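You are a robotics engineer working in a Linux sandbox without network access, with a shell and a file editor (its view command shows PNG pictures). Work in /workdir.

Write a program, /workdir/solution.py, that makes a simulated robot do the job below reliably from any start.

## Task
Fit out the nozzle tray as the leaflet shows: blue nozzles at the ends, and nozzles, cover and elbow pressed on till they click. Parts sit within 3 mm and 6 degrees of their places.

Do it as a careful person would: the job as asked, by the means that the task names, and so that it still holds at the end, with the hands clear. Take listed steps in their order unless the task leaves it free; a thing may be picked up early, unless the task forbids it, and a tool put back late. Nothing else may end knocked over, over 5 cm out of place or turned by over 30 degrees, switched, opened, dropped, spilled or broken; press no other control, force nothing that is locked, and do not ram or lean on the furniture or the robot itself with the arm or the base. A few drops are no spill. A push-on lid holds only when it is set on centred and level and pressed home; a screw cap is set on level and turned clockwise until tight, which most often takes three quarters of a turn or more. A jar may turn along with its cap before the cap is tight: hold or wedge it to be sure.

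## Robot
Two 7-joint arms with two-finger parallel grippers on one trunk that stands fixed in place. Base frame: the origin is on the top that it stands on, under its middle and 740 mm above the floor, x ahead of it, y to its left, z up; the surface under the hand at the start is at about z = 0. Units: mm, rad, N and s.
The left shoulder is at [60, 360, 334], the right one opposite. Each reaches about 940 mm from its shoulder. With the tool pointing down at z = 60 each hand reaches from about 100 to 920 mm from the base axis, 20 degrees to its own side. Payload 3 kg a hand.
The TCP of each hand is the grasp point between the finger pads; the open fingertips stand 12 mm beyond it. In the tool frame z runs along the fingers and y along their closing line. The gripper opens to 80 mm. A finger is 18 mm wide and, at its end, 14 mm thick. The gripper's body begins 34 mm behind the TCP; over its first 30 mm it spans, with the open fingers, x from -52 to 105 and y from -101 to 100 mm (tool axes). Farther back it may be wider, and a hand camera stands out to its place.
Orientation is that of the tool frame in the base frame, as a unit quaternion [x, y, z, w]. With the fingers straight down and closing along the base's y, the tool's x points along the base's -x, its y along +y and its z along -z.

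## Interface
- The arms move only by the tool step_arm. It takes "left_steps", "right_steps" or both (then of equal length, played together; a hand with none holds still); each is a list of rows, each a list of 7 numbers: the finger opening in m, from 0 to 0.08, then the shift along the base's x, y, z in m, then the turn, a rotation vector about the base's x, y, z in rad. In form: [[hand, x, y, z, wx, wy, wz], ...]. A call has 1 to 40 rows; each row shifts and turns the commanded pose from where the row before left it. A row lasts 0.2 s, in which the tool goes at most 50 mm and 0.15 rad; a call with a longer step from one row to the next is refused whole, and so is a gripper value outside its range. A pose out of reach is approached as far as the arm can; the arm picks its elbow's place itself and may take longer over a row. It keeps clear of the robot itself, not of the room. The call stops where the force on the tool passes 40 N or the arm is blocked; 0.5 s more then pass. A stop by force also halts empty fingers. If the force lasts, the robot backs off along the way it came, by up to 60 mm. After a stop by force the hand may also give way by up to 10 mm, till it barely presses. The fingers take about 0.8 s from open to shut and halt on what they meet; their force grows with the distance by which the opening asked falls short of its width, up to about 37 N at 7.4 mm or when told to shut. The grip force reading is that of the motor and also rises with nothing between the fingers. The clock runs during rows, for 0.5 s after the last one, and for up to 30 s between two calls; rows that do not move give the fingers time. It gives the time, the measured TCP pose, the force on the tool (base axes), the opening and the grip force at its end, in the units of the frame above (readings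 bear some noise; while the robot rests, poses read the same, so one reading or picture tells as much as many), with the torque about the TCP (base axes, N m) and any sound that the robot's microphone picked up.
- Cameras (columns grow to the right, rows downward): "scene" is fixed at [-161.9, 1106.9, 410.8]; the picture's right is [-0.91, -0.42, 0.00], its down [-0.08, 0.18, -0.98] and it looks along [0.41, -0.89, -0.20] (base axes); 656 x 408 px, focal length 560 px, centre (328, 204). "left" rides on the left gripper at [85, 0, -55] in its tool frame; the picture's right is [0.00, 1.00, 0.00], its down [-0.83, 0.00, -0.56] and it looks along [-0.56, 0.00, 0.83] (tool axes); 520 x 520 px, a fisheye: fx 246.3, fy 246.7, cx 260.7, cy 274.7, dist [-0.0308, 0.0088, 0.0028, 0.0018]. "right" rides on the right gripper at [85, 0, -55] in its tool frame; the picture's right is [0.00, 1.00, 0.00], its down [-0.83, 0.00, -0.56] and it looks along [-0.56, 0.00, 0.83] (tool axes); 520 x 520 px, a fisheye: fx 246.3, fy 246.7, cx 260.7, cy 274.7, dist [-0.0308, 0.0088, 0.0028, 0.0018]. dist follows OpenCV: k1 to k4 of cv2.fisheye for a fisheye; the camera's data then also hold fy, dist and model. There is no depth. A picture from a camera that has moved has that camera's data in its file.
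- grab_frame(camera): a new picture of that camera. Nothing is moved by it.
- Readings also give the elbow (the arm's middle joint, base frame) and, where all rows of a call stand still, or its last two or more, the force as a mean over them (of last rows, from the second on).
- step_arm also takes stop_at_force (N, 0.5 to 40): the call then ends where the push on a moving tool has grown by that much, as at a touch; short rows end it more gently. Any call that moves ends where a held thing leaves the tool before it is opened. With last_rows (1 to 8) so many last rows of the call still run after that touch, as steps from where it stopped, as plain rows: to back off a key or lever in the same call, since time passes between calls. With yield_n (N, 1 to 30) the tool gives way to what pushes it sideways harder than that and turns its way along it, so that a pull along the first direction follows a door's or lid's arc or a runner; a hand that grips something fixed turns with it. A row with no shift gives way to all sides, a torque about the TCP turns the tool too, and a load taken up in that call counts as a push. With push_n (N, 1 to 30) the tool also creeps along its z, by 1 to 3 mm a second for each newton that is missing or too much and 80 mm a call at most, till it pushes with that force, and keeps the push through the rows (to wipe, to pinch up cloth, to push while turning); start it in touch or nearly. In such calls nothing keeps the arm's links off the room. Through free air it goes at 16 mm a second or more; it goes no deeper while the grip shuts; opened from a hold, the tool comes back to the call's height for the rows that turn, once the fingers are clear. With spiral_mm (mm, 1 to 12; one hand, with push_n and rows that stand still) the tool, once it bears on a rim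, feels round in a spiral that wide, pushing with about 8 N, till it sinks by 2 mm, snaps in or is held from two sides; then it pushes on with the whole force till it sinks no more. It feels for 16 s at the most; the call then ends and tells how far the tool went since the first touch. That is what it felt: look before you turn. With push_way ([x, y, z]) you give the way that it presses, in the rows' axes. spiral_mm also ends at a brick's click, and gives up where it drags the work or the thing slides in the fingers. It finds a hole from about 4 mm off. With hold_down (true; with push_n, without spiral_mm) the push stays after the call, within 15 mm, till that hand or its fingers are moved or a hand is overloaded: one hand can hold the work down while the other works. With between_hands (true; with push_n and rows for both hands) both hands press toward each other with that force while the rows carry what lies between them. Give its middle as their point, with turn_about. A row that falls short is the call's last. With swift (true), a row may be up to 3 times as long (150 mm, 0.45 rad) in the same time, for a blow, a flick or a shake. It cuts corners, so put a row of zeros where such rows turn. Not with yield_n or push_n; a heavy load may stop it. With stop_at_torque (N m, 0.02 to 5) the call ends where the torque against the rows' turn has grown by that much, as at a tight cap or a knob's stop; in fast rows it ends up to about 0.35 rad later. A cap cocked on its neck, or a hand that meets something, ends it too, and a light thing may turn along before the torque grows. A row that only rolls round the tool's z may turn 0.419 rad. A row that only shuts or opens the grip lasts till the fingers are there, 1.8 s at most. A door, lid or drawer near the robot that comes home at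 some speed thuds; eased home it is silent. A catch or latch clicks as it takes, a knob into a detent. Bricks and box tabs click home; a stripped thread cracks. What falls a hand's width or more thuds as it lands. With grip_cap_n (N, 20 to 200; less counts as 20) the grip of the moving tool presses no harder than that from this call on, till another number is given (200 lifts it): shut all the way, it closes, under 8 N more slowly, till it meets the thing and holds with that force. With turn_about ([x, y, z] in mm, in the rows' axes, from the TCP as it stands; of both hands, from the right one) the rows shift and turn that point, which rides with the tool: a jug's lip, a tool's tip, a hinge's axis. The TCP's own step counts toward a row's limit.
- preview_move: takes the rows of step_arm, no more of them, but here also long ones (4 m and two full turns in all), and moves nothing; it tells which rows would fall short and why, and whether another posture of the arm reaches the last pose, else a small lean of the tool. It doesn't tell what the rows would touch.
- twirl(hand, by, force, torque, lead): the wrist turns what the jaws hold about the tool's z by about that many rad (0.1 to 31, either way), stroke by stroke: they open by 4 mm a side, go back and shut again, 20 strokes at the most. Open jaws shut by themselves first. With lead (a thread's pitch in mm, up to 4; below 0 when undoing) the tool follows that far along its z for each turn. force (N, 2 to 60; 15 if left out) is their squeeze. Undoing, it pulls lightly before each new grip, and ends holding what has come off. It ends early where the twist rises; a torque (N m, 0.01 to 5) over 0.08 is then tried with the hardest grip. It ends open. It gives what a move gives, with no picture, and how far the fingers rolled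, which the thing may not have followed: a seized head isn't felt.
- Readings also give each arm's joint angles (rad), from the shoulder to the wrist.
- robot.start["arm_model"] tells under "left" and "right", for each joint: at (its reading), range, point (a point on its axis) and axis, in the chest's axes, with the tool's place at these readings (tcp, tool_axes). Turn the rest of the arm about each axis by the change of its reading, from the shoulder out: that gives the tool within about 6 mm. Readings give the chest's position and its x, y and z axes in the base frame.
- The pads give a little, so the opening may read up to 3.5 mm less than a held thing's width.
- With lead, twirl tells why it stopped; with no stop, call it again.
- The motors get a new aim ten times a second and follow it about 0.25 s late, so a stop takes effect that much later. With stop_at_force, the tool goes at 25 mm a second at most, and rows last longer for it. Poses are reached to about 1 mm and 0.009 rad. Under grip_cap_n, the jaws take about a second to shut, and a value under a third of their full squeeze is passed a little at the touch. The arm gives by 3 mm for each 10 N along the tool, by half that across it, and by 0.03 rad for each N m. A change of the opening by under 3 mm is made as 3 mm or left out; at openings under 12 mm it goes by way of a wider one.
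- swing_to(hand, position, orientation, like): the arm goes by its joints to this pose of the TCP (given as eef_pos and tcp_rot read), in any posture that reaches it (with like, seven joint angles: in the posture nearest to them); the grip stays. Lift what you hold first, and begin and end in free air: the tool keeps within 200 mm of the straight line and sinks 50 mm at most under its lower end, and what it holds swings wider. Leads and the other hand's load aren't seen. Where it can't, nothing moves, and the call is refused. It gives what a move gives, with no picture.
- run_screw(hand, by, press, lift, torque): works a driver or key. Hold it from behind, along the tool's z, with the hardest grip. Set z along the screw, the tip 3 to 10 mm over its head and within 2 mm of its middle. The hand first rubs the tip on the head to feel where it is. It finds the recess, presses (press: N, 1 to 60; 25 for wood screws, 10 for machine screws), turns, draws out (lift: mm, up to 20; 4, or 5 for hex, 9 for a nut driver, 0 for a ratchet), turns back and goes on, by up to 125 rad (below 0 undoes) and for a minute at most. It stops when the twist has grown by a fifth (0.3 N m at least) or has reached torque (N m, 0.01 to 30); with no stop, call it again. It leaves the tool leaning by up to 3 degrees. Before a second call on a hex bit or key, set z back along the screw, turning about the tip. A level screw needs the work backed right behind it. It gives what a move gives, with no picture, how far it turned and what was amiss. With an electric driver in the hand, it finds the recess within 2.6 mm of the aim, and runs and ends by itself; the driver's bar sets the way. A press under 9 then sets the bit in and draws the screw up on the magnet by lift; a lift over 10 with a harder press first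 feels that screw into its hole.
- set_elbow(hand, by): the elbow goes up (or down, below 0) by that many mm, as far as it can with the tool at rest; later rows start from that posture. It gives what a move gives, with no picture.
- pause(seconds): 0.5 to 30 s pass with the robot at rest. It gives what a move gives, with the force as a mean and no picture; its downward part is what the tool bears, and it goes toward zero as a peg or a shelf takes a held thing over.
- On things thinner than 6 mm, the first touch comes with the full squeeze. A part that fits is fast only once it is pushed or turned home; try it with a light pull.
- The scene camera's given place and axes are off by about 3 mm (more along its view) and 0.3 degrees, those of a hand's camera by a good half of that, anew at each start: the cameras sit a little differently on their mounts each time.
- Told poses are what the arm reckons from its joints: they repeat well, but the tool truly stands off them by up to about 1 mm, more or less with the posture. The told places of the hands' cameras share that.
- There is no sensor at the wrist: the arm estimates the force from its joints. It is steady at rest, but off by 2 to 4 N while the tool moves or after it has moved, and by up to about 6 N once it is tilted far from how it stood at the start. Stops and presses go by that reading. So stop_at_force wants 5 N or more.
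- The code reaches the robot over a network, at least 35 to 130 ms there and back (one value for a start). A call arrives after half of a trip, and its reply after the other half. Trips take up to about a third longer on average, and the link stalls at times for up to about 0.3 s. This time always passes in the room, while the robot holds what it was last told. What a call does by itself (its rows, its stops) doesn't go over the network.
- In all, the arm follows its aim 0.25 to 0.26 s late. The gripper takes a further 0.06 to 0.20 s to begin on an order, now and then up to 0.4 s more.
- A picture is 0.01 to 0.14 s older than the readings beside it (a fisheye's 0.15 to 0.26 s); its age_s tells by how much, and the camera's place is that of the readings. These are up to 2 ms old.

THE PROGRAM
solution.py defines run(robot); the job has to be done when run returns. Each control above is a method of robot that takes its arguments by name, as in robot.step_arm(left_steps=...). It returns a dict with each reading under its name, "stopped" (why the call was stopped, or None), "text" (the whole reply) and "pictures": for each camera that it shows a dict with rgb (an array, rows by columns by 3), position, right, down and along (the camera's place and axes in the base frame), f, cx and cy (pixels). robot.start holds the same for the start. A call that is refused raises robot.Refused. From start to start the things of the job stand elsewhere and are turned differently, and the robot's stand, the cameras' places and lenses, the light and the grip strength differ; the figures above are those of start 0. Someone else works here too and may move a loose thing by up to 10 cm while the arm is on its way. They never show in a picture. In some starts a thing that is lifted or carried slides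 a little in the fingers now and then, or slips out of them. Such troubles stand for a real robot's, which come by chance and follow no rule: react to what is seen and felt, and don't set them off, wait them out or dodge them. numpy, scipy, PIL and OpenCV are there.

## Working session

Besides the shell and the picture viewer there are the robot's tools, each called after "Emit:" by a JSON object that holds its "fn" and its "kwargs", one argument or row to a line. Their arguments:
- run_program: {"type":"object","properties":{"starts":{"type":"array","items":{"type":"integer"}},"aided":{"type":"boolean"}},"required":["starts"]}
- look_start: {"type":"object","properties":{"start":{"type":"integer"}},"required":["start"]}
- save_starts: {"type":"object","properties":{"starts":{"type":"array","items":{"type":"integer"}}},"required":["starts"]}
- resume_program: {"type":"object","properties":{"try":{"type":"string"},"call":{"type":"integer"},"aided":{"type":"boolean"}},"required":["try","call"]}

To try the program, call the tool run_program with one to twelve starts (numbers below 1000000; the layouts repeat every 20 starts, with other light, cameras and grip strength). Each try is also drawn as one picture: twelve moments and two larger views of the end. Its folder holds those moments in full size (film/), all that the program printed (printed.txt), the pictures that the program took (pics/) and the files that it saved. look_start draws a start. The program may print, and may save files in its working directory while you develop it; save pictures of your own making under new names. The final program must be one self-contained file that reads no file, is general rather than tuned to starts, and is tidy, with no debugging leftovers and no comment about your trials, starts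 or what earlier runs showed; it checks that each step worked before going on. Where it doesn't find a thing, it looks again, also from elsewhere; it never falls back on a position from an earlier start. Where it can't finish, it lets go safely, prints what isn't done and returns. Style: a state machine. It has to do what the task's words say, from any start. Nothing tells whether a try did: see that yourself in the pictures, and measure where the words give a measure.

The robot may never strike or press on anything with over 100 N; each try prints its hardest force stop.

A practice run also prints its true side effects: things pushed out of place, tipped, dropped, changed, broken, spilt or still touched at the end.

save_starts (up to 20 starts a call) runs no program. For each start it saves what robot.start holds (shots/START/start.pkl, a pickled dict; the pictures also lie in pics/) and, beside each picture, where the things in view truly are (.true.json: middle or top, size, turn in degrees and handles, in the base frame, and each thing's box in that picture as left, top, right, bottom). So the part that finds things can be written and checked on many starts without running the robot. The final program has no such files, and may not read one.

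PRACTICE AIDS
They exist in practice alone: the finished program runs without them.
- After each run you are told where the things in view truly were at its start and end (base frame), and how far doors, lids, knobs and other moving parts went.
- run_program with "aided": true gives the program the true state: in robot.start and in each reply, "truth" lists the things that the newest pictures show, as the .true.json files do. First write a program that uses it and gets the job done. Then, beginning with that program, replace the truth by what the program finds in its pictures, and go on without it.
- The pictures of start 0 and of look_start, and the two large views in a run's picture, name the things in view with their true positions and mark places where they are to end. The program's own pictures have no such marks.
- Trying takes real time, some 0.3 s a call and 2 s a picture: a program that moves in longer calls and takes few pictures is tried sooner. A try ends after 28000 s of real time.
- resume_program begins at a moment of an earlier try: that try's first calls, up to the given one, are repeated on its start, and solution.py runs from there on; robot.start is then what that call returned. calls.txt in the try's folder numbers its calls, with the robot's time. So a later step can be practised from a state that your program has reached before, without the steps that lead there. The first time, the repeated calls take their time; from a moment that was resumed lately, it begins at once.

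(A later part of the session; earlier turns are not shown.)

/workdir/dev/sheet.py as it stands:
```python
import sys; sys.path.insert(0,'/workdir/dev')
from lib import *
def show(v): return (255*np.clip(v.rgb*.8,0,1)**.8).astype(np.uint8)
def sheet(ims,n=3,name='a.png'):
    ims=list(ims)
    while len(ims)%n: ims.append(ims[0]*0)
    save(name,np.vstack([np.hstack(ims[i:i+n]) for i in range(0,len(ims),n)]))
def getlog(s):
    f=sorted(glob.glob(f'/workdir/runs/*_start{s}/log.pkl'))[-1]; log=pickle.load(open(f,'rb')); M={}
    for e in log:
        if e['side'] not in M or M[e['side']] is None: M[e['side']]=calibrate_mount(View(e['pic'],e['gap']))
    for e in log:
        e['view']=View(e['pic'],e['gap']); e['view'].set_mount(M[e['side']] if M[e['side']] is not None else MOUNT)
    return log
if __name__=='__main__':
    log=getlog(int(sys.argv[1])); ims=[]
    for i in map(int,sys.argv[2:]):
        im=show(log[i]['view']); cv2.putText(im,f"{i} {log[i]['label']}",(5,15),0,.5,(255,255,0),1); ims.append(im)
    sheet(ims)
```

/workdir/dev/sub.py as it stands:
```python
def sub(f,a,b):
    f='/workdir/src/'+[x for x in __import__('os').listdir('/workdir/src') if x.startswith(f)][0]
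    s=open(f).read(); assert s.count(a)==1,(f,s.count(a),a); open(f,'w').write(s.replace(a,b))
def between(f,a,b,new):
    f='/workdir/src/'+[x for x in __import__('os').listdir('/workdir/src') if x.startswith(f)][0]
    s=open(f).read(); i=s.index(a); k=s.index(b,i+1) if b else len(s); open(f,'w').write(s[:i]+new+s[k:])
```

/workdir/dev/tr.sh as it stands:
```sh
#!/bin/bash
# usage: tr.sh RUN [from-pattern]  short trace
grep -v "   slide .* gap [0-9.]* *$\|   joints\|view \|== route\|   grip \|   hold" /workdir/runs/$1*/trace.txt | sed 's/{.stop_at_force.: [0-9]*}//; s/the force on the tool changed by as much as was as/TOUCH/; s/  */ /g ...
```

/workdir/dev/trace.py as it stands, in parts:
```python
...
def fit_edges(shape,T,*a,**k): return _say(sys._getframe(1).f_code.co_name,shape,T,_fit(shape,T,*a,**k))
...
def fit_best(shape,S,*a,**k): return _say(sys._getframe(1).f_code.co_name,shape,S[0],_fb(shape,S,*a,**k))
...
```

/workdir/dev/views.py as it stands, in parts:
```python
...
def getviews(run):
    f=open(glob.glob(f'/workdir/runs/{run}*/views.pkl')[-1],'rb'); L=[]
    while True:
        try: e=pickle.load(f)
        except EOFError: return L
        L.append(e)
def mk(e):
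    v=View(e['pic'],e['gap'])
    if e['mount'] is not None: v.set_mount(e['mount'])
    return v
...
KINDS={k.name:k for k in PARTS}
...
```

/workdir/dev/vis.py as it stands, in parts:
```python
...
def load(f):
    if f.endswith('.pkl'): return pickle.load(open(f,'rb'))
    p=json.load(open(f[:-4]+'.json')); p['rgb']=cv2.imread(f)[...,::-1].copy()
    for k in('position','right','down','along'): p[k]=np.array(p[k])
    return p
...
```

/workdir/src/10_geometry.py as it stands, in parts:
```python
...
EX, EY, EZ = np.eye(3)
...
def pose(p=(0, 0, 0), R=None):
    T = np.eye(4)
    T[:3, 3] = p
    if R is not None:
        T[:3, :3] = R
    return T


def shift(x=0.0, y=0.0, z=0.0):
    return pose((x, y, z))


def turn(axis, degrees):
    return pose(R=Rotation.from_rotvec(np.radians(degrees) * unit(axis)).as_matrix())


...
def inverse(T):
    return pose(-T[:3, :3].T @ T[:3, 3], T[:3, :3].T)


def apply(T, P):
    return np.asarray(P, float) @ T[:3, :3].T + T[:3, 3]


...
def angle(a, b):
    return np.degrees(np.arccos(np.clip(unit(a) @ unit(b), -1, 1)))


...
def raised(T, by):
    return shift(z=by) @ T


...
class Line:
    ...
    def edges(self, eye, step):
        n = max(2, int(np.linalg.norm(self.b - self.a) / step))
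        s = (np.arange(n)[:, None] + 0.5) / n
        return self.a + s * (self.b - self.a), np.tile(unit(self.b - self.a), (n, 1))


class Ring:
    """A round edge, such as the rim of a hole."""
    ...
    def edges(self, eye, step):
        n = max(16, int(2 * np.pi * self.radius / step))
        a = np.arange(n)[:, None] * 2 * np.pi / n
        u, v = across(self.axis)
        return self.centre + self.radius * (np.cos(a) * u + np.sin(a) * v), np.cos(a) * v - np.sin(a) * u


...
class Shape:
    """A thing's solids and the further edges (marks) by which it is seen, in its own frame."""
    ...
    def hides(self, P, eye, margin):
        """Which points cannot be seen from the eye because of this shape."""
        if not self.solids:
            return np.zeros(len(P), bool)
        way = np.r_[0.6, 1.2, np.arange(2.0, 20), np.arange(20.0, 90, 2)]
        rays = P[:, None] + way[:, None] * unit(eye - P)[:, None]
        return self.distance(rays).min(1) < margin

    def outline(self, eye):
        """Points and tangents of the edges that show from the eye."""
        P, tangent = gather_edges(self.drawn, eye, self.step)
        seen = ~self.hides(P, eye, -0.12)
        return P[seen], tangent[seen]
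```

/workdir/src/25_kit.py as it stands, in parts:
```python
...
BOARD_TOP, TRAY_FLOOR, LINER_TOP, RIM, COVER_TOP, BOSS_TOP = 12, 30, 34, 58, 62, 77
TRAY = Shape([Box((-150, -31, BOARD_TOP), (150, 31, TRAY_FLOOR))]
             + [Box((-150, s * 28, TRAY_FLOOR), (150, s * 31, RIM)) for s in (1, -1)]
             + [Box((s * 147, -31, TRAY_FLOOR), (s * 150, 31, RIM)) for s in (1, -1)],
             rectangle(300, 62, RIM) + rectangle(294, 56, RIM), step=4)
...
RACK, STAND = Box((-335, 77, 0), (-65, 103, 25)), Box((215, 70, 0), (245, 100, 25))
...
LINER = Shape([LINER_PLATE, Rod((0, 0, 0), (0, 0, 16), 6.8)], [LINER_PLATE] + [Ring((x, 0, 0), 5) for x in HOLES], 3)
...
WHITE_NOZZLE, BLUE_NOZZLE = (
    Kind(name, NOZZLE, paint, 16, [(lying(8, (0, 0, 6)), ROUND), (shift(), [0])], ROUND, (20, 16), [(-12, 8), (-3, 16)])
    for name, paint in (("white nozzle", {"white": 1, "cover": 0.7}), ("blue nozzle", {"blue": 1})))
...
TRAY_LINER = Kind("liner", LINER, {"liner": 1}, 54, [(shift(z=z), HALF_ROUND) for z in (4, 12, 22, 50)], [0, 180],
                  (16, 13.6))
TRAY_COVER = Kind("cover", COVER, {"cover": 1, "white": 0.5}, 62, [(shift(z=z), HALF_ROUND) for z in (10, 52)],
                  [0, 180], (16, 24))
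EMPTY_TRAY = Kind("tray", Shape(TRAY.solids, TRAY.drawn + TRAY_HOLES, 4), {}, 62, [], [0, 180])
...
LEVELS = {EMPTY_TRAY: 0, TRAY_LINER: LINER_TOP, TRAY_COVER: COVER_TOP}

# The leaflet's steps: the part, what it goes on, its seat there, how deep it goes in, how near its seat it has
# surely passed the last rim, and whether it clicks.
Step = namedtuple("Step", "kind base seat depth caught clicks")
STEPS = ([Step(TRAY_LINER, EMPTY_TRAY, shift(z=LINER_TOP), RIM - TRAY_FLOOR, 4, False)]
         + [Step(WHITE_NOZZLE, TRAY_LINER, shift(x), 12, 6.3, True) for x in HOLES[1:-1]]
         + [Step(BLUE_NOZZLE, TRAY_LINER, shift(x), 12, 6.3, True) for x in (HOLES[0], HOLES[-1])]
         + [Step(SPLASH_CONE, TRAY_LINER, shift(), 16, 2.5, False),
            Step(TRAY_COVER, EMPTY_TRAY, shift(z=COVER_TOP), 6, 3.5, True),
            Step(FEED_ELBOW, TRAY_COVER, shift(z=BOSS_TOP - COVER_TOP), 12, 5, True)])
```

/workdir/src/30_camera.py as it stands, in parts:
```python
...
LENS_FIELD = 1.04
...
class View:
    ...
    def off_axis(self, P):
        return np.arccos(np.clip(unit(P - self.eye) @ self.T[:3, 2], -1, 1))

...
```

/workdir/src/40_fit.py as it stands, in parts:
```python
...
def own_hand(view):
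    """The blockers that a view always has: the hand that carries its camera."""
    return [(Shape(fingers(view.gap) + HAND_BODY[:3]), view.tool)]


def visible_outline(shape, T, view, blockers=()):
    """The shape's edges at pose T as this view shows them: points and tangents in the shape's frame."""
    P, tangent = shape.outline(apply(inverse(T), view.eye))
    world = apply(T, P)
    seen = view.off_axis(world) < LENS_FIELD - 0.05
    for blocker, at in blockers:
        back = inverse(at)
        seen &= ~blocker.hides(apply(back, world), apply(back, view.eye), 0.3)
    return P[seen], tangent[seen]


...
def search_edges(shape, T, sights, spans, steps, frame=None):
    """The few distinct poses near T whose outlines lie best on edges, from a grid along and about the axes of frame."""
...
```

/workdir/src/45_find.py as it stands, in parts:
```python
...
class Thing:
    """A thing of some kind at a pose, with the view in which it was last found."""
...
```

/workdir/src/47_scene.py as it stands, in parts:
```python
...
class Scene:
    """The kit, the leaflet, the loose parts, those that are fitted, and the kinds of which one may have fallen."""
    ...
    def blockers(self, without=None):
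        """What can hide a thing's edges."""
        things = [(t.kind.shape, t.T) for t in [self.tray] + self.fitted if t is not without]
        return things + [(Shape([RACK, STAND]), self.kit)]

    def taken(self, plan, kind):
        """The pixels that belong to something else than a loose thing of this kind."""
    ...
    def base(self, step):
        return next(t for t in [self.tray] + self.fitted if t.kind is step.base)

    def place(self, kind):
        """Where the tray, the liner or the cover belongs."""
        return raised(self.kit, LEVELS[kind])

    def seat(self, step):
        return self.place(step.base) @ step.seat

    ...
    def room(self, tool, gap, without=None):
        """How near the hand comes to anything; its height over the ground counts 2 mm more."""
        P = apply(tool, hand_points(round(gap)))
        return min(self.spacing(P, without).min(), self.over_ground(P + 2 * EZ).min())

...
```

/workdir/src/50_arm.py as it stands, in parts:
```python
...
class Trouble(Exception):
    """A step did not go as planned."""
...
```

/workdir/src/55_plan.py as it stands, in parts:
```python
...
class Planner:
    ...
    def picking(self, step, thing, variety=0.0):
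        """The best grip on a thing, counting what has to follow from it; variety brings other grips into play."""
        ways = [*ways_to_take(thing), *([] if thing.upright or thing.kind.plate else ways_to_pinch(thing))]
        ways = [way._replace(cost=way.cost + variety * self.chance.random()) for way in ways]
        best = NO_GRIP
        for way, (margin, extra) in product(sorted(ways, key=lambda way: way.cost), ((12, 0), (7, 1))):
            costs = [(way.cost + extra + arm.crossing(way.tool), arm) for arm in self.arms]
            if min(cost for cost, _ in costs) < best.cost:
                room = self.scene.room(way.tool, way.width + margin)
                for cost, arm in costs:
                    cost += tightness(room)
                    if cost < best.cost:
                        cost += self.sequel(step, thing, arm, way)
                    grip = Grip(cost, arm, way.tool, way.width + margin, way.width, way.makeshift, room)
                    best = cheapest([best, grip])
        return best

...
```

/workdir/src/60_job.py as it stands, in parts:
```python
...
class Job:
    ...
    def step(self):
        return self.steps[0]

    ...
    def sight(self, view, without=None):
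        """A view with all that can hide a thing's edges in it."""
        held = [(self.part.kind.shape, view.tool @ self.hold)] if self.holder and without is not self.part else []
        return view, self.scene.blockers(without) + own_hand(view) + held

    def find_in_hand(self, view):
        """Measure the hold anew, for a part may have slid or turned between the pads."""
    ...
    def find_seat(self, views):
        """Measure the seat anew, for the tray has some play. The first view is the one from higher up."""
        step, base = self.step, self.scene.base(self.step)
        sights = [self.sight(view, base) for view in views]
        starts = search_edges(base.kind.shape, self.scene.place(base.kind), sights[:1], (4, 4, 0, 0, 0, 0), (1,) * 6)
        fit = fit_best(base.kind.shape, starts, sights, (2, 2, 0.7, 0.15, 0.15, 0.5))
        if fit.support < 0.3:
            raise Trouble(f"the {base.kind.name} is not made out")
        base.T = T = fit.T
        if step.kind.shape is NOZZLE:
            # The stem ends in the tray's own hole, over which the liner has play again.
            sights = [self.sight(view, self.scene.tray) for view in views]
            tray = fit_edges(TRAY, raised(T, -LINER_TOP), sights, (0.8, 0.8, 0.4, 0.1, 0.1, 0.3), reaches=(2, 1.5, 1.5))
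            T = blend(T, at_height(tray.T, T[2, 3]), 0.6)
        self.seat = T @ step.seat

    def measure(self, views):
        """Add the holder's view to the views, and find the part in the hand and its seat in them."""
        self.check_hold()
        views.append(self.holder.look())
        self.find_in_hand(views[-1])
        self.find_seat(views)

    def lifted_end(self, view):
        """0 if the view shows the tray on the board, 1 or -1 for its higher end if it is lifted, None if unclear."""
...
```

```bash
cd /workdir; dev/tr.sh 057_start72 | grep -B22 -A12 "== reseat" | cut -c1-150; cd dev; python - <<'EOF'
from views import *
L=getviews('054_start34'); e=[e for e in L if e['label']=='present'][4]; print(e['truth'][:2])
import collections
for d in sorted(glob.glob('/workdir/runs/04[4-9]*')+glob.glob('/workdir/runs/05*')):
    r=d.split('/')[-1]
    try: L=getviews(r)
    except Exception as x: print(r,x); continue
    out=[]
    for i,e in enumerate(L):
        for t in e['truth'] or []:
            if t['name']=='nozzle tray' and t['centre'][2]>35.5 or 'cover' in t['name'] and abs(t['centre'][0]-250)<5 and t['centre'][2]>65.6 and e['hold'] is None: out.append(f"{i}{e['label'][:7]}:{t['centre'][2]:.0f}")
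    if out: print(r,' '.join(out)[:400])
EOF
```

```text
== insert [cone] t=704.1 call=363
 feel left at [249.6 -110.8 68.4] goal [250. -111.4 54.5] F [-0.9, 1.3, -0.4] gap 26.1 TOUCH 
== wring [cone] t=708.2 call=365
 push left at [249.6 -111.8 67.8] goal [249.9 -111.3 66.4] F [0.8, 0.4, 2.0] gap 26.1 
 push left at [249.7 -111.2 66.4] goal [249.9 -111.3 64.4] F [0.0, 0.8, 5.7] gap 26.1 
 push left at [249.7 -111.7 65.3] goal [249.9 -111.3 62.4] F [0.1, 3.5, 8.1] gap 26.1 
 push left at [249.9 -111.7 63.7] goal [249.9 -111.3 60.4] F [-0.6, 0.7, 7.1] gap 26.1 
 push left at [249.9 -111.5 62.4] goal [249.9 -111.3 58.4] F [-0.2, -0.4, 10.7] gap 26.1 
 push left at [249.8 -111.9 60.4] goal [249.9 -111.3 56.4] F [0.9, -0.3, 10.7] gap 26.1 
 push left at [249.7 -112.2 58.5] goal [249.9 -111.3 54.4] F [-1.5, -0.6, 10.7] gap 26.1 
 push left at [249.8 -112.1 56.7] goal [249.9 -111.3 52.4] F [-0.3, 2.2, 9.8] gap 26.1 
 push left at [250.3 -112.1 56.2] goal [249.9 -111.3 50.4] F [-1.4, 3.3, 14.9] gap 26.1 
 push left at [250.3 -112.3 55.9] goal [249.9 -111.3 48.4] F [0.1, 4.2, 21.3] gap 26.1 
 push left at [250.1 -112.4 55.8] goal [249.9 -111.3 46.4] F [-0.2, 6.3, 28.7] gap 26.1 
 push left at [249.8 -112.2 55.9] goal [249.9 -111.3 53.8] F [0.6, 0.8, 4.5] gap 26.1 
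 fit find_in_hand cone sup 0.89 at [250.5 -111.5 33.8] d [-0. -0. 0.1]
 fit find_in_hand cone sup 0.90 at [250.6 -111.4 33.9] d [0.2 0.1 0.2]
== push_home [cone] t=724.9 call=378
== release [cone] t=724.9 call=378
== check_tray [cone] t=728.4 call=380
 fit lifted_end nozzle tray sup 0.74 at [250.6 -107. 1.6] d [-0.6 -1.2 -1.4]
 fit lifted_end nozzle tray sup 0.79 at [250.7 -107.2 1.4] d [-0.5 0.1 -1.6]
== reseat [cone] t=732.0 call=384
 swing left [-0.4 0.5 1.7 2.3 -0.6 1. -1. ] -> [1.1 -0. 0.1 2.3 0. 0.9 -1.4] err [0.1 -0.1 -0.1]
 feel left at [251.3 9.8 58.1] goal [251.3 10. 58. ] F [-0.3, 0.0, -1.0] gap 80.0 
 feel left at [251.3 7.4 57. ] goal [251.3 -5. 58. ] F [0.8, 1.1, -0.8] gap 61.6 TOUCH 
== check_tray [cone] t=752.4 call=392
 fit lifted_end nozzle tray sup 0.72 at [251. -110.1 -1.3] d [-0.2 -0.2 -1.3]
== check [cone] t=753.4 call=394
 fit check cone sup 0.87 at [250.5 -110.3 34.3] d [0.1 -0.2 1.1]
== choose [cover] t=755.3 call=396
 part [442.2 -301. 17.2] up=True sc=0.87 grip left cost 1.1 w24.0 o36 at [442.4 -301. 37.4] yaw 180 lean 0 room 3.6 cpu 0.0
== inspect [cover] t=755.3 call=396
 fit inspect cover sup 0.98 at [440.9 -300.5 20.8] d [-1.5 0.5 -0.5]
 part [440.9 -300.5 16.7] up=True sc=0.89 grip left cost 1.0 w24.0 o36 at [440.9 -300.5 36.9] yaw -180 lean 0 room 3.9 cpu 2.9
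[{'name': 'tray liner', 'centre': [250.0, -10.0, 40.0], 'size': [292.0, 54.0, 20.0], 'yaw': 90.0, 'tilt': 0, 'foot_top_z': [30.0, 50.0]}, {'name': 'splash cone', 'centre': [334.0, -192.0, 23.0], 'size': [28.0, 28.0, 22.0], 'yaw': -27.0, 'tilt': 0, 'foot_top_z': [12.0, 34.0]}]
047_start23 47check:38 48inspect:38 49approac:38 50present:38 51present:38 52wring:38 53present:38 54present:38 55wring:38 56present:99 57present:99 58present:99 59present:99 60present:99 61present:99 62present:99
048_start23 0check_t:38 1check_t:38
049_start25 17draw_up:39
049_start26 39draw_up:39
049_start31 31draw_up:40 50draw_up:36 51present:38 52present:38 53present:38 54present:38 55present:38
051_start25 17draw_up:40 18check_t:38 19check_t:38 32draw_up:42
051_start30 37draw_up:41 60draw_up:39
051_start31 31draw_up:41 48draw_up:42
052_start35 24look_ov:66 25look_ov:66 26look_ov:66 27look_ov:66 28look_ov:66 29look_ov:66 30look_ov:66 31look_ov:66 32look_ov:66 33look_ov:66 34look_ov:66 35look_ov:66 36look_ov:66 37look_ov:66 38look_ov:66 39look_ov:66 40look_ov:66
053_start34 36look_ov:66 37inspect:66 38approac:66
053_start35 24look_ov:68 25inspect:68 26approac:68 28look_ov:66 29inspect:66 30approac:66
054_start34 69draw_up:41
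```

```bash
cd /workdir; cat > /tmp/ed.py <<'EOF'
from sub import *
sub('10_','''        seen = ~self.hides(P, eye, -0.12)
        return P[seen], tangent[seen]
''','''        seen = ~self.hides(P, eye, -0.12)
        return P[seen], tangent[seen]


class Group:
    """Shapes that move as one, each with its pose."""

    def __init__(self, members):
        self.members = members

    def outline(self, eye):
        points, tangents = [], []
        for i, (shape, T) in enumerate(self.members):
            P, tangent = shape.outline(apply(inverse(T), eye))
            seen = ~hidden(apply(T, P), eye, self.members[:i] + self.members[i + 1:], -0.12)
            points.append(apply(T, P[seen]))
            tangents.append(tangent[seen] @ T[:3, :3].T)
        return np.vstack(points), np.vstack(tangents)


def hidden(P, eye, blockers, margin):
    """Which points cannot be seen from the eye because of any of the blockers, a list of (shape, pose)."""
    mask = np.zeros(len(P), bool)
    for shape, T in blockers:
        mask |= shape.hides(apply(inverse(T), P), apply(inverse(T), eye), margin)
    return mask
''')
between('40_','''    seen = view.off_axis(world) < LENS_FIELD - 0.05''','''    return P[seen], tangent[seen]''','''    seen = (view.off_axis(world) < LENS_FIELD - 0.05) & ~hidden(world, view.eye, blockers, 0.3)
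''')
EOF
cd dev; PYTHONPATH=. python /tmp/ed.py
cat > mkset.py <<'EOF'
from views import *
D=[]
for d in sorted(glob.glob('/workdir/runs/04[4-9]*')+glob.glob('/workdir/runs/05*')):
    r=d.split('/')[-1]
    try: L=getviews(r)
    except Exception as x: continue
    for i,e in enumerate(L):
        if e['label'] in('check','check_tray','wring','push_home','draw_up','present','measure') and e['kit'] is not None and (e['truth'] or r=='057_start79'):
            e['run'],e['i']=r,i; e['pic']=dict(e['pic']); e['pic']['rgb']=np.asarray(e['pic']['rgb'],np.uint8); D.append(e)
pickle.dump(D,open('/tmp/set.pkl','wb')); 
import collections; print(collections.Counter(e['label'] for e in D))
EOF
python mkset.py; ls -la /tmp/set.pkl; nproc; free -g | head -2
```

```text
Counter({'present': 408, 'check': 197, 'check_tray': 122, 'wring': 84, 'draw_up': 41, 'measure': 28, 'push_home': 6})
-rw-r--r-- 1 agent agent 723265312 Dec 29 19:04 /tmp/set.pkl
2
               total        used        free      shared  buff/cache   available
Mem:               3           0           1           0           2           3
```

```bash
cd /workdir/dev; cat > tlift.py <<'EOF'
from views import *
import time
np.set_printoptions(suppress=True,precision=1)
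D=[e for e in pickle.load(open('/tmp/set.pkl','rb')) if e['label'] in sys.argv[1].split(',')]
def assembly(n): return Group([(TRAY,pose())]+[(s.kind.shape,raised(s.seat,LEVELS[s.base])) for s in STEPS[:n]])
def truth(e):
    if e['run']=='057_start79': return 0 if e['i']<61 else 3
    for t in e['truth']:
        if t['name']=='nozzle tray': return t['centre'][2]-35
    for t in e['truth']:
        if 'cover' in t['name'] and abs(t['centre'][0]-250)<6: return t['centre'][2]-65
def sights_of(e):
    v=mk(e); held=[(KINDS[e['part'][0]].shape,v.tool@e['hold'])] if e['hold'] is not None else []
    return v,[(v,own_hand(v)+held+[(Shape([RACK,STAND]),e['kit'])])]
def est(e):
    v,sights=sights_of(e); G=assembly(len(e['fitted'])); kit=e['kit']; rim=raised(kit,RIM)
    down=fit_best(G,search_edges(G,kit,sights,(2,2,0,0,0,0),(1,)*6,rim),sights,(1,1,0.5,0.1,0.1,0.3),rim)
    ups=[]
    for end in (1,-1):
        hinge=kit@shift(-150*end,0,BOARD_TOP)
        for T in search_edges(G,hinge@turn(EY,-2.8*end)@inverse(hinge)@kit@shift(2*end),sights,(4,1,0,0,1.8,0),(1,1,1,1,0.2,1),hinge)[:2]:
            f=fit_edges(G,T,sights,(1,1,1,0.5,0.2,0.3),hinge,(3,2,1.5)); f.end=end; ups.append(f)
    up=max(ups,key=lambda f:f.support)
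    ends=lambda T:apply(inverse(kit)@T,[(-150,0,RIM),(150,0,RIM)])[:,2]-RIM
    return down,up,ends(up.T),apply(inverse(kit)@up.T,(0,0,RIM))[0]
if __name__=='__main__':
  t=time.process_time(); rows=[]
  for e in D:
    if e['hold'] is not None and KINDS[e['part'][0]].plate or truth(e) is None: continue
    down,up,ends,sl=est(e); tr=truth(e); rows.append((tr>0.5,down.support,up.support))
    if tr>0.5 or up.support>down.support-0.05 or down.support<0.5: print(e['run'],e['i'],e['label'],e['part'][0],len(e['fitted']),'TRUE',tr,f"down {down.support:.2f} up {up.support:.2f}",ends,round(sl,1))
  R=np.array(rows); S=R[R[:,0]==0]; print(len(rows),(time.process_time()-t)/len(rows),'static: down',np.percentile(S[:,1],[0,5,50])*100,'margin',np.percentile(S[:,1]-S[:,2],[0,5,50])*100)
EOF
python tlift.py draw_up,check_tray
```

```text
048_start23 0 check_tray blue nozzle 6 TRUE 3.0 down 0.54 up 0.72 [-0.8  5. ] 3.0
048_start23 1 check_tray blue nozzle 6 TRUE 3.0 down 0.67 up 0.80 [-1.  5.] 3.1
048_start23 15 check_tray cover 8 TRUE 0.0 down 0.09 up 0.12 [0.9 5. ] -1.4
048_start23 16 check_tray cover 8 TRUE 0.0 down 0.12 up 0.14 [1.  8.4] -1.4
048_start23 17 check_tray cover 8 TRUE 0.0 down 0.07 up 0.12 [1.4 6.7] -1.7
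048_start23 18 check_tray cover 8 TRUE 0.0 down 0.12 up 0.15 [11.4  2.2] 3.7
048_start23 19 check_tray cover 8 TRUE 0.0 down 0.08 up 0.13 [0.9 4.6] -2.2
048_start23 20 check_tray cover 8 TRUE 0.0 down 0.13 up 0.15 [ 1.3 11. ] -3.5
048_start23 21 check_tray cover 8 TRUE 0.0 down 0.06 up 0.11 [1.6 7.2] -1.7
048_start23 22 check_tray cover 8 TRUE 0.0 down 0.12 up 0.14 [ 1.5 12.2] -3.9
048_start23 23 check_tray cover 8 TRUE 0.0 down 0.07 up 0.11 [6.1 2.1] 2.0
048_start23 24 check_tray cover 8 TRUE 0.0 down 0.08 up 0.14 [15.5  2. ] -1.3
048_start23 25 check_tray cover 8 TRUE 0.0 down 0.08 up 0.12 [1.2 6.9] -2.0
048_start23 26 check_tray cover 8 TRUE 0.0 down 0.13 up 0.14 [ 1.9 13.5] -3.5
048_start23 27 check_tray cover 8 TRUE 0.0 down 0.09 up 0.12 [0.8 5.4] 0.4
048_start23 28 check_tray cover 8 TRUE 0.0 down 0.14 up 0.14 [ 0.3 10.7] -3.2
048_start23 29 check_tray cover 8 TRUE 0.0 down 0.08 up 0.14 [5.3 2.4] -0.2
048_start23 30 check_tray cover 8 TRUE 0.0 down 0.13 up 0.14 [ 2.2 15.1] 0.0
048_start23 31 check_tray cover 8 TRUE 0.0 down 0.06 up 0.12 [1.1 7.2] -2.6
048_start23 32 check_tray cover 8 TRUE 0.0 down 0.13 up 0.12 [ 2.4 14.6] -0.0
049_start25 10 check_tray liner 1 TRUE 0.0 down 0.80 up 0.80 [-1.4  0.5] -1.0
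049_start25 17 draw_up white nozzle 1 TRUE 4.0 down 0.28 up 0.68 [8.  0.2] -1.3
049_start25 18 check_tray white nozzle 2 TRUE 0.0 down 0.72 up 0.72 [-1.1  1.2] -2.5
049_start25 25 check_tray white nozzle 3 TRUE 0.0 down 0.73 up 0.74 [-1.   0.6] -2.5
049_start25 36 check_tray white nozzle 4 TRUE 0.0 down 0.75 up 0.76 [-1.9 -0.1] -0.6
049_start25 49 check_tray white nozzle 5 TRUE 0.0 down 0.76 up 0.74 [ 0.3 -1.3] -0.4
049_start25 59 check_tray blue nozzle 6 TRUE 0.0 down 0.57 up 0.56 [-0.2  5.5] -2.7
049_start26 22 check_tray white nozzle 2 TRUE 0.0 down 0.76 up 0.74 [-1.   0.4] -0.8
049_start26 32 check_tray white nozzle 3 TRUE 0.0 down 0.66 up 0.70 [-1.6  1.3] 0.2
049_start26 39 draw_up white nozzle 3 TRUE 4.0 down 0.60 up 0.78 [-1.   7.2] -0.5
049_start26 57 check_tray blue nozzle 6 TRUE 0.0 down 0.68 up 0.72 [ 0.9 -1.9] 0.6
049_start26 73 check_tray blue nozzle 7 TRUE 0.0 down 0.78 up 0.80 [ 2.  -0.9] 0.8
049_start26 79 check_tray cone 8 TRUE 0.0 down 0.64 up 0.66 [-1.   0.9] 0.9
049_start26 88 check_tray cover 9 TRUE 0.0 down 0.85 up 0.86 [-1.5 -0.2] 0.9
049_start26 104 check_tray elbow 10 TRUE 0.0 down 0.86 up 0.87 [-1.5  0.6] 0.1
049_start31 10 check_tray liner 1 TRUE 0.0 down 0.68 up 0.67 [-0.9  0.7] -1.2
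049_start31 20 check_tray white nozzle 2 TRUE 0.0 down 0.69 up 0.70 [-1.1  2.4] -1.2
049_start31 31 draw_up white nozzle 2 TRUE 5.0 down 0.31 up 0.65 [8.  0.7] -0.9
049_start31 32 check_tray white nozzle 3 TRUE 0.0 down 0.70 up 0.68 [-1.2  0.8] -0.7
049_start31 50 draw_up white nozzle 3 TRUE 1.0 down 0.53 up 0.62 [-0.5  2.9] -1.9
051_start25 10 check_tray liner 1 TRUE 0.0 down 0.83 up 0.79 [-0.1 -0.7] -0.5
051_start25 17 draw_up white nozzle 1 TRUE 5.0 down 0.25 up 0.60 [9.9 0.2] -1.8
051_start25 18 check_tray white nozzle 2 TRUE 3.0 down 0.37 up 0.68 [5.8 0.5] -2.9
051_start25 19 check_tray white nozzle 2 TRUE 3.0 down 0.61 up 0.76 [5.5 0.5] -2.9
051_start25 27 draw_up white nozzle 2 TRUE 0.0 down 0.53 up 0.52 [-0.7  2.9] -2.6
051_start25 28 draw_up white nozzle 2 TRUE 0.0 down 0.53 up 0.57 [-0.7  2.3] -3.2
051_start25 32 draw_up white nozzle 2 TRUE 7.0 down 0.17 up 0.59 [10.6  2.4] -0.8
051_start25 33 check_tray white nozzle 3 TRUE 0.0 down 0.77 up 0.77 [ 1.  -1.1] -0.9
051_start25 44 check_tray white nozzle 4 TRUE 0.0 down 0.63 up 0.61 [ 0.3 -1. ] -0.5
051_start25 54 check_tray white nozzle 5 TRUE 0.0 down 0.67 up 0.65 [ 1.2 -1.2] 0.1
051_start25 64 check_tray blue nozzle 6 TRUE 0.0 down 0.55 up 0.59 [ 1.6 -1.5] -1.3
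051_start25 74 check_tray blue nozzle 7 TRUE 0.0 down 0.79 up 0.78 [ 1.8 -1.2] 0.2
051_start25 90 check_tray cover 9 TRUE 0.0 down 0.88 up 0.85 [-0.3 -0.8] 0.1
051_start25 100 check_tray elbow 10 TRUE 0.0 down 0.89 up 0.90 [-0.2 -1.9] 0.5
051_start30 13 check_tray liner 1 TRUE 0.0 down 0.86 up 0.82 [-1.5  0.4] -1.1
051_start30 21 check_tray white nozzle 2 TRUE 0.0 down 0.80 up 0.81 [-0.7  1.6] -1.1
051_start30 29 check_tray white nozzle 3 TRUE 0.0 down 0.73 up 0.73 [ 0.9 -0.7] -0.1
051_start30 37 draw_up white nozzle 3 TRUE 6.0 down 0.25 up 0.62 [-1.  11.9] -2.6
051_start30 38 check_tray white nozzle 4 TRUE 0.0 down 0.70 up 0.70 [-1.8  0.1] -1.1
051_start30 48 check_tray white nozzle 5 TRUE 0.0 down 0.73 up 0.72 [-2.   0.2] -0.6
051_start30 60 draw_up blue nozzle 5 TRUE 4.0 down 0.18 up 0.35 [ 8.2 -0.8] 0.1
051_start30 61 check_tray blue nozzle 6 TRUE 0.0 down 0.74 up 0.74 [-1.4 -0.2] -0.2
051_start30 72 check_tray blue nozzle 7 TRUE 0.0 down 0.80 up 0.78 [ 2.  -0.9] 0.1
051_start30 88 check_tray cover 9 TRUE 0.0 down 0.80 up 0.80 [-1.9 -0.9] -0.4
051_start30 97 check_tray elbow 10 TRUE 0.0 down 0.87 up 0.85 [ 0.5 -1.9] -0.3
051_start31 10 check_tray liner 1 TRUE 0.0 down 0.69 up 0.67 [-1.6  0.6] -1.0
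051_start31 31 draw_up white nozzle 2 TRUE 6.0 down 0.27 up 0.67 [11.3  0.4] 0.4
051_start31 32 check_tray white nozzle 3 TRUE 0.0 down 0.69 up 0.70 [-1.2  1.7] -0.6
051_start31 48 draw_up white nozzle 3 TRUE 7.0 down 0.17 up 0.62 [ 0.1 11.6] -2.4
051_start31 49 check_tray white nozzle 4 TRUE 0.0 down 0.68 up 0.67 [-0.8  1.4] -0.9
051_start31 57 check_tray white nozzle 5 TRUE 0.0 down 0.67 up 0.66 [ 1.3 -1.1] 0.1
051_start31 65 check_tray blue nozzle 6 TRUE 0.0 down 0.55 up 0.51 [-1.6  1.3] -0.6
051_start31 66 check_tray blue nozzle 6 TRUE 0.0 down 0.60 up 0.58 [-2.  -0.6] -0.0
051_start31 77 check_tray blue nozzle 7 TRUE 0.0 down 0.83 up 0.82 [-1.7 -0.4] -0.8
051_start31 84 check_tray cone 8 TRUE 0.0 down 0.73 up 0.73 [-0.8  0.4] -0.8
051_start31 93 check_tray cover 9 TRUE 0.0 down 0.85 up 0.91 [-0.9 -1.7] -0.3
051_start31 109 check_tray elbow 10 TRUE 0.0 down 0.83 up 0.83 [ 0.3 -1.6] -0.1
053_start32 21 check_tray cover 2 TRUE 0.0 down 0.15 up 0.25 [5.4 2. ] 0.4
053_start34 39 check_tray cover 2 TRUE 0.0 down 0.14 up 0.25 [5.3 2.2] 0.9
053_start35 31 check_tray cover 2 TRUE 0.0 down 0.12 up 0.25 [2.  6.6] -1.9
053_start39 21 check_tray cover 2 TRUE 0.0 down 0.11 up 0.25 [2.4 6.6] 0.1
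054_start32 24 draw_up white nozzle 1 TRUE 0.0 down 0.74 up 0.70 [3.2 0.6] -1.0
054_start32 25 draw_up white nozzle 1 TRUE 0.0 down 0.73 up 0.70 [3.8 0.8] -0.9
054_start34 69 draw_up white nozzle 4 TRUE 6.0 down 0.42 up 0.65 [ 1.1 11.3] -1.0
054_start34 80 check_tray white nozzle 5 TRUE 0.0 down 0.63 up 0.68 [ 1.  -1.3] 0.9
054_start34 104 check_tray blue nozzle 7 TRUE 0.0 down 0.61 up 0.64 [ 2.5 -1.5] 0.3
054_start34 110 check_tray cone 8 TRUE 0.0 down 0.60 up 0.59 [ 1.2 -1.5] -0.4
054_start34 116 check_tray cover 9 TRUE 0.0 down 0.81 up 0.76 [-1.3  0.5] -1.3
054_start34 132 check_tray elbow 10 TRUE 0.0 down 0.85 up 0.85 [-0.9  0.7] -2.2
054_start35 26 draw_up white nozzle 1 TRUE 0.0 down 0.63 up 0.63 [-1.  2.] 1.8
054_start35 27 draw_up white nozzle 1 TRUE 0.0 down 0.71 up 0.66 [-1.1  1.5] 1.7
054_start35 31 check_tray white nozzle 2 TRUE 0.0 down 0.71 up 0.70 [-1.1  2.7] 1.8
054_start35 95 check_tray blue nozzle 6 TRUE 0.0 down 0.73 up 0.69 [ 0.3 -1.8] 2.0
054_start39 29 check_tray white nozzle 2 TRUE 0.0 down 0.73 up 0.73 [-1.   0.6] -0.2
056_start39 42 check_tray blue nozzle 7 TRUE 0.0 down 0.75 up 0.71 [ 2.2 -0.9] 1.1
056_start39 49 check_tray cone 8 TRUE 0.0 down 0.78 up 0.78 [-1.   0.2] 0.7
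056_start39 55 check_tray cover 9 TRUE 0.0 down 0.77 up 0.83 [-0.5 -1.3] 0.9
056_start39 62 check_tray elbow 10 TRUE 0.0 down 0.86 up 0.87 [ 0.5 -1.1] 1.2
057_start79 10 check_tray liner 1 TRUE 0 down 0.78 up 0.74 [-0.7  1.6] 0.3
057_start79 17 check_tray white nozzle 2 TRUE 0 down 0.72 up 0.77 [-0.6  3.2] 0.1
057_start79 25 check_tray white nozzle 3 TRUE 0 down 0.73 up 0.75 [-0.6  1.8] -0.3
057_start79 33 check_tray white nozzle 4 TRUE 0 down 0.67 up 0.70 [-1.5  1.3] 0.4
057_start79 43 check_tray white nozzle 5 TRUE 0 down 0.75 up 0.75 [-2.   1.2] -0.4
057_start79 57 check_tray blue nozzle 6 TRUE 0 down 0.59 up 0.66 [-1.1  3.2] 0.2
057_start79 61 draw_up blue nozzle 5 TRUE 3 down 0.29 up 0.67 [8.9 0. ] 0.7
057_start79 62 draw_up blue nozzle 5 TRUE 3 down 0.21 up 0.64 [18.  -0.3] 0.7
057_start79 71 check_tray blue nozzle 6 TRUE 3 down 0.61 up 0.70 [ 4.9 -0.5] -1.9
057_start79 72 check_tray blue nozzle 6 TRUE 3 down 0.64 up 0.70 [4.8 0.1] -1.9
163 2.4845139448773006 static: down [ 6.3  8.3 71.2] margin [-13.6  -5.5   2. ]
```

```bash
cd /workdir; cat > /tmp/ed.py <<'EOF'
from sub import *
between('47_','''    def blockers(self, without=None):''','''    def taken(self''','''    def blockers(self, *without):
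        """What can hide a thing's edges."""
        things = [(t.kind.shape, t.T) for t in [self.tray] + self.fitted if t not in without]
        return things + [(Shape([RACK, STAND]), self.kit)]

    def assembly(self):
        """The tray with all that is fitted, in the kit's frame."""
        parts = [(step.kind.shape, raised(step.seat, LEVELS[step.base])) for step in STEPS[:len(self.fitted)]]
        return Group([(EMPTY_TRAY.shape, pose())] + parts)

''')
between('60_','''    def sight(self, view, without=None):''','''    def find_in_hand''','''    def sight(self, view, *without):
        """A view with all that can hide a thing's edges in it."""
        held = [(self.part.kind.shape, view.tool @ self.hold)] if self.holder and self.part not in without else []
        return view, self.scene.blockers(*without) + own_hand(view) + held

''')
between('60_','''        top = next((t for t in self.scene.fitted if t.kind is TRAY_COVER), self.scene.tray)''','''    def draw_up''','''        kit, shape = self.scene.kit, self.scene.assembly()
        sights = [self.sight(view, self.scene.tray, *self.scene.fitted)]
        starts = search_edges(shape, kit, sights, (2, 2, 0, 0, 0, 0), (1,) * 6, kit)
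        supports = {0: fit_best(shape, starts, sights, (1, 1, 0.5, 0.1, 0.1, 0.3), raised(kit, RIM)).support + 0.04}
        for end in (1, -1):
            hinge = kit @ shift(-150 * end, 0, BOARD_TOP)
            tilted = hinge @ turn(EY, -2.8 * end) @ shift(152 * end, 0, -BOARD_TOP)
            starts = search_edges(shape, tilted, sights, (4, 1, 0, 0, 1.8, 0), (1, 1, 1, 1, 0.2, 1), hinge)
            fit = fit_best(shape, starts[:2], sights, (1, 1, 1, 0.5, 0.2, 0.3), hinge)
            supports[end] = fit.support * (apply(fit.T, (150 * end, 0, 0))[2] > 3.8)
        return max(supports, key=supports.get) if max(supports.values()) > 0.35 else None

''')
EOF
cd dev; PYTHONPATH=. python /tmp/ed.py; cat > tseat.py <<'EOF'
from views import *
import time
np.set_printoptions(suppress=True,precision=2)
D=[e for e in pickle.load(open('/tmp/set.pkl','rb')) if e['label'] in('present','measure') and e['truth']]
class J(Job):
    def __init__(s): pass
def job(e):
    k=KINDS[e['part'][0]]; j=J(); j.scene=Scene(); j.scene.kit=e['kit']; j.scene.tray=Thing(EMPTY_TRAY,e['tray'])
    j.scene.fitted=[Thing(KINDS[n],T) for n,T in e['fitted']]; j.part=Thing(k,e['part'][1]); j.hold=e['hold'].copy(); j.holder=True; j.steps=STEPS[len(e['fitted']):]
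    return j
def variants(j,views):
    out={}; j.find_seat(views); out['old']=j.seat[:3,3].copy(); step=j.step
    L=j.scene.base(step).T; out['liner']=(L@step.seat)[:3,3]
    sights=[j.sight(v,j.scene.tray,*j.scene.fitted) for v in views]; T0=raised(L,-LINER_TOP)
    G=j.scene.assembly()
    f=fit_edges(G,T0,sights,(1.5,1.5,0.5,0.1,0.1,0.3),reaches=(3,2,1.5,1.5)); out['group']=(raised(f.T,LINER_TOP)@step.seat)[:3,3]
    G2=Group(G.members[:1]+[(Shape(LINER.solids[:1],[]) if 0 else s,T) for s,T in G.members[1:]])
    # local: the hole alone
    hole=Shape([],[Ring((0,0,0),5),Ring((0,0,-4),4.1)],0.7)
    for nm,sh in (('hole',Shape([],[Ring((0,0,0),5)],0.7)),):
        s2=[j.sight(v,j.scene.base(step),j.scene.tray) for v in views]
        f=fit_edges(sh,pose(out['group']),s2,(1,1,0.0,0,0,0),reaches=(2,1.5,1.5)); out[nm]=f.T[:3,3]
    return out
rows={}
for a,b in zip(D,D[1:]):
    if a['run']==b['run'] and b['i']==a['i']+1 and 'nozzle' in b['part'][0] and mk(a).tool[2,3]>mk(b).tool[2,3]+25 and len(b['fitted'])<7 and b['run']>'047':
        j=job(b); views=[mk(a),mk(b)]
        try: j.find_in_hand(views[1]); out=variants(j,views)
        except Trouble: continue
        c=apply(views[1].tool@j.hold,(0,0,3)); T={t['name']:t for t in b['truth']}
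        tn=min([t for t in b['truth'] if 'drip' in t['name']],key=lambda t:np.linalg.norm(c-t['centre']))
        if 'nozzle tray' not in T or np.linalg.norm(c-tn['centre'])>4 or T['nozzle tray']['centre'][2]>35.5: continue
        tr=T['nozzle tray']; seat=apply(pose(tr['centre'])@turn(EZ,tr['yaw']),j.step.seat[:3,3])
        for k,p in out.items(): rows.setdefault(k,[]).append(np.r_[((p-c)-(seat-tn['centre']))[:2],len(b['fitted'])])
for k,r in rows.items():
    r=np.array(r); print(k,len(r),'mean',r[:,:2].mean(0),'rms',np.sqrt((r[:,:2]**2).mean(0)),'p95',np.percentile(np.hypot(*r[:,:2].T),[90,100]),'ends rms',np.sqrt((r[r[:,2]>=5,:2]**2).mean(0)))
pickle.dump(rows,open('/tmp/rows.pkl','wb'))
EOF
time python tseat.py
```

```text
old 80 mean [-0.22  0.12] rms [0.75 0.88] p95 [1.76 2.69] ends rms [0.59 1.02]
liner 80 mean [-0.21  0.16] rms [0.89 0.99] p95 [2.02 3.06] ends rms [0.87 1.19]
group 80 mean [-0.26 -0.05] rms [0.73 0.76] p95 [1.77 2.36] ends rms [0.53 0.74]
hole 80 mean [-0.38  0.13] rms [0.89 0.9 ] p95 [1.91 2.46] ends rms [0.78 1.01]
real	2m31.117s
user	2m30.037s
sys	0m1.186s
```

```bash
cd /workdir; cat > /tmp/ed.py <<'EOF'
from sub import *
sub('25_','''Step(WHITE_NOZZLE, TRAY_LINER, shift(x), 12''','''Step(WHITE_NOZZLE, EMPTY_TRAY, shift(x, 0, LINER_TOP), 12''')
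sub('25_','''Step(BLUE_NOZZLE, TRAY_LINER, shift(x), 12''','''Step(BLUE_NOZZLE, EMPTY_TRAY, shift(x, 0, LINER_TOP), 12''')
sub('25_',"# The leaflet's steps: the part, what it goes on, its seat","# The leaflet's steps: the part, what holds it, its seat")
between('60_','''        step, base = self.step, self.scene.base(self.step)
        sights = [self.sight(view, base)''','''    def measure(self''','''        scene, base = self.scene, self.scene.base(self.step)
        shape, above = (scene.assembly(), scene.fitted) if base is scene.tray else (base.kind.shape, [])
        sights = [self.sight(view, base, *above) for view in views]
        starts = search_edges(shape, scene.place(base.kind), sights[:1], (4, 4, 0, 0, 0, 0), (1,) * 6)
        fit = fit_best(shape, starts, sights, (2, 2, 0.6, 0.12, 0.12, 0.4), reaches=(3, 2, 1.5, 1.5))
        if fit.support < 0.3:
            raise Trouble(f"the {base.kind.name} is not made out")
        base.T, self.seat = fit.T, fit.T @ self.step.seat

''')
sub('55_','''                room = self.scene.room(way.tool, way.width + margin)
''','''                room = min(self.scene.room(way.tool, way.width + margin),
                           self.scene.room(way.tool, way.width + 2, thing) + 2)
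''')
EOF
cd dev; PYTHONPATH=. python /tmp/ed.py; python - <<'EOF'
s=open('tseat.py').read()
i=s.index("    out={}; j.find_seat"); k=s.index("rows={}")
s=s[:i]+'''    out={}; j.find_seat(views); out['new']=j.seat[:3,3].copy()
    j.find_seat(views[1:]); out['low only']=j.seat[:3,3].copy()
    j.find_seat(views[:1]); out['high only']=j.seat[:3,3].copy()
    return out
'''+s[k:]
open('tseat.py','w').write(s)
EOF
time python tseat.py
```

```text
new 80 mean [-0.25 -0.04] rms [0.72 0.74] p95 [1.71 2.33] ends rms [0.51 0.72]
low only 80 mean [-0.27 -0.05] rms [0.7  0.74] p95 [1.75 2.14] ends rms [0.53 0.79]
high only 80 mean [-0.26 -0.03] rms [0.74 0.77] p95 [1.68 2.4 ] ends rms [0.55 0.71]
real	5m39.485s
user	5m36.926s
sys	0m2.386s
```

```bash
cd /workdir/dev; python - <<'EOF'
s=open('tseat.py').read()
s=s.replace("""    j.find_seat(views[1:]); out['low only']=j.seat[:3,3].copy()
    j.find_seat(views[:1]); out['high only']=j.seat[:3,3].copy()
""","")
s=s.replace("np.r_[((p-c)-(seat-tn['centre']))[:2],len(b['fitted'])])","np.r_[(((p-c)-(seat-tn['centre']))*(1,1,0)@views[1].tool[:3,:3])[:2],len(b['fitted']),((p-seat)*(1,1,0)@views[1].tool[:3,:3])[:2],((c-tn['centre'])@views[1].tool[:3,:3])[:2],int(b['run'][-2:]),b['side']=='left',tn['tilt'],angle(-j.hold[:3,2],EZ)])")
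open('tseat.py','w').write(s)
EOF
python tseat.py; python - <<'EOF'
import pickle,numpy as np
np.set_printoptions(suppress=True,precision=2)
r=np.array(pickle.load(open('/tmp/rows.pkl','rb'))['new'])
print('seat err',r[:,3:5].mean(0),r[:,3:5].std(0),'part err',r[:,5:7].mean(0),r[:,5:7].std(0))
for k in sorted(set(map(tuple,r[:,7:9]))):
    m=r[(r[:,7]==k[0])&(r[:,8]==k[1])]; print(int(k[0]),int(k[1]),len(m),m[:,:2].mean(0),m[:,:2].std(0),end=' | ')
print(); print('tilt true',np.bincount(r[:,9].astype(int)))
EOF
```

```text
new 80 mean [-0.23 -0.1 ] rms [0.87 0.57] p95 [1.71 2.33] ends rms [0.75 0.47]
seat err [ 0.08 -0.18] [0.73 0.91] part err [ 0.31 -0.08] [0.96 0.95]
23 0 3 [-0.55 -0.51] [0.21 0.25] | 23 1 3 [-0.5   0.15] [0.21 0.42] | 24 0 1 [ 0.97 -0.61] [0. 0.] | 24 1 6 [-0.97  0.46] [0.47 0.35] | 25 0 7 [-0.47 -0.14] [0.9  0.64] | 25 1 6 [-0.22 -0.11] [0.32 0.26] | 26 0 2 [-0.47 -0.38] [1.04 0.13] | 26 1 4 [0.3  0.24] [0.23 0.48] | 27 1 6 [-1.34 -0.01] [0.65 0.45] | 30 0 2 [-0.81 -0.21] [0.34 0.74] | 30 1 4 [-0.16  0.21] [0.25 0.51] | 31 0 2 [0.24 0.15] [0.18 0.52] | 31 1 7 [ 0.43 -0.55] [0.39 0.43] | 34 0 3 [ 0.15 -0.29] [0.89 0.58] | 34 1 3 [0.63 0.33] [0.39 0.36] | 35 0 2 [ 1.17 -0.63] [0.68 0.5 ] | 35 1 4 [-0.59  0.37] [0.17 0.54] | 39 0 1 [-0.47 -0.04] [0. 0.] | 39 1 5 [-0.21 -0.24] [0.58 0.56] | 58 0 1 [-0.32 -0.24] [0. 0.] | 58 1 8 [-0.   -0.39] [1.11 0.4 ] | 
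tilt true [ 2 54 18  4  1  0  1]
```

```bash
cd /workdir/dev; cat > tlift.py <<'EOF'
from views import *
import time
D=[e for e in pickle.load(open('/tmp/set.pkl','rb')) if e['label'] in sys.argv[1].split(',')]
class J(Job):
    def __init__(s): pass
def truth(e):
    if e['run']=='057_start79': return 0 if e['i']<61 else 3
    for t in e['truth']:
        if t['name']=='nozzle tray': return t['centre'][2]-35
    for t in e['truth']:
        if 'cover' in t['name'] and abs(t['centre'][0]-250)<6: return t['centre'][2]-65
n=m=0;t=time.process_time()
for e in D:
    if e['hold'] is not None and KINDS[e['part'][0]].plate or truth(e) is None or [x for x,_ in e['fitted']]!=[s.kind.name for s in STEPS[:len(e['fitted'])]]: continue
    k=KINDS[e['part'][0]]; j=J(); j.scene=Scene(); j.scene.kit=e['kit']; j.scene.tray=Thing(EMPTY_TRAY,e['tray'])
    j.scene.fitted=[Thing(KINDS[n_],T) for n_,T in e['fitted']]; j.part=Thing(k,e['part'][1]); j.hold=e['hold']; j.holder=e['hold'] is not None
    r=j.lifted_end(mk(e)); tr=truth(e); n+=1; m+=tr>0.5
    if r is None or bool(r)!=(tr>0.5): print(e['run'],e['i'],e['label'],k.name,len(e['fitted']),'true',tr,'said',r)
print(n,m,(time.process_time()-t)/n)
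EOF
python tlift.py draw_up,check_tray,wring
```

```text
Still running in the background as job /tmp/bash_jobs.1000/f37a8ab3493a (pid 12681).
```

```bash
cat /tmp/bash_jobs.1000/f37a8ab3493a/stdout /tmp/bash_jobs.1000/f37a8ab3493a/stderr | tail -30
```

```text
048_start23 15 check_tray cover 8 true 0.0 said None
048_start23 16 check_tray cover 8 true 0.0 said None
048_start23 17 check_tray cover 8 true 0.0 said None
048_start23 18 check_tray cover 8 true 0.0 said None
048_start23 19 check_tray cover 8 true 0.0 said None
048_start23 20 check_tray cover 8 true 0.0 said None
048_start23 21 check_tray cover 8 true 0.0 said None
048_start23 22 check_tray cover 8 true 0.0 said None
048_start23 23 check_tray cover 8 true 0.0 said None
048_start23 24 check_tray cover 8 true 0.0 said None
048_start23 25 check_tray cover 8 true 0.0 said None
048_start23 26 check_tray cover 8 true 0.0 said None
048_start23 27 check_tray cover 8 true 0.0 said None
048_start23 28 check_tray cover 8 true 0.0 said None
048_start23 29 check_tray cover 8 true 0.0 said None
048_start23 30 check_tray cover 8 true 0.0 said None
048_start23 31 check_tray cover 8 true 0.0 said None
048_start23 32 check_tray cover 8 true 0.0 said None
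049_start31 50 draw_up white nozzle 3 true 1.0 said 0
051_start30 60 draw_up blue nozzle 5 true 4.0 said None
051_start31 64 wring blue nozzle 5 true 0.0 said None
057_start79 70 wring blue nozzle 5 true 3 said None
243 22 2.6658400846954735
```

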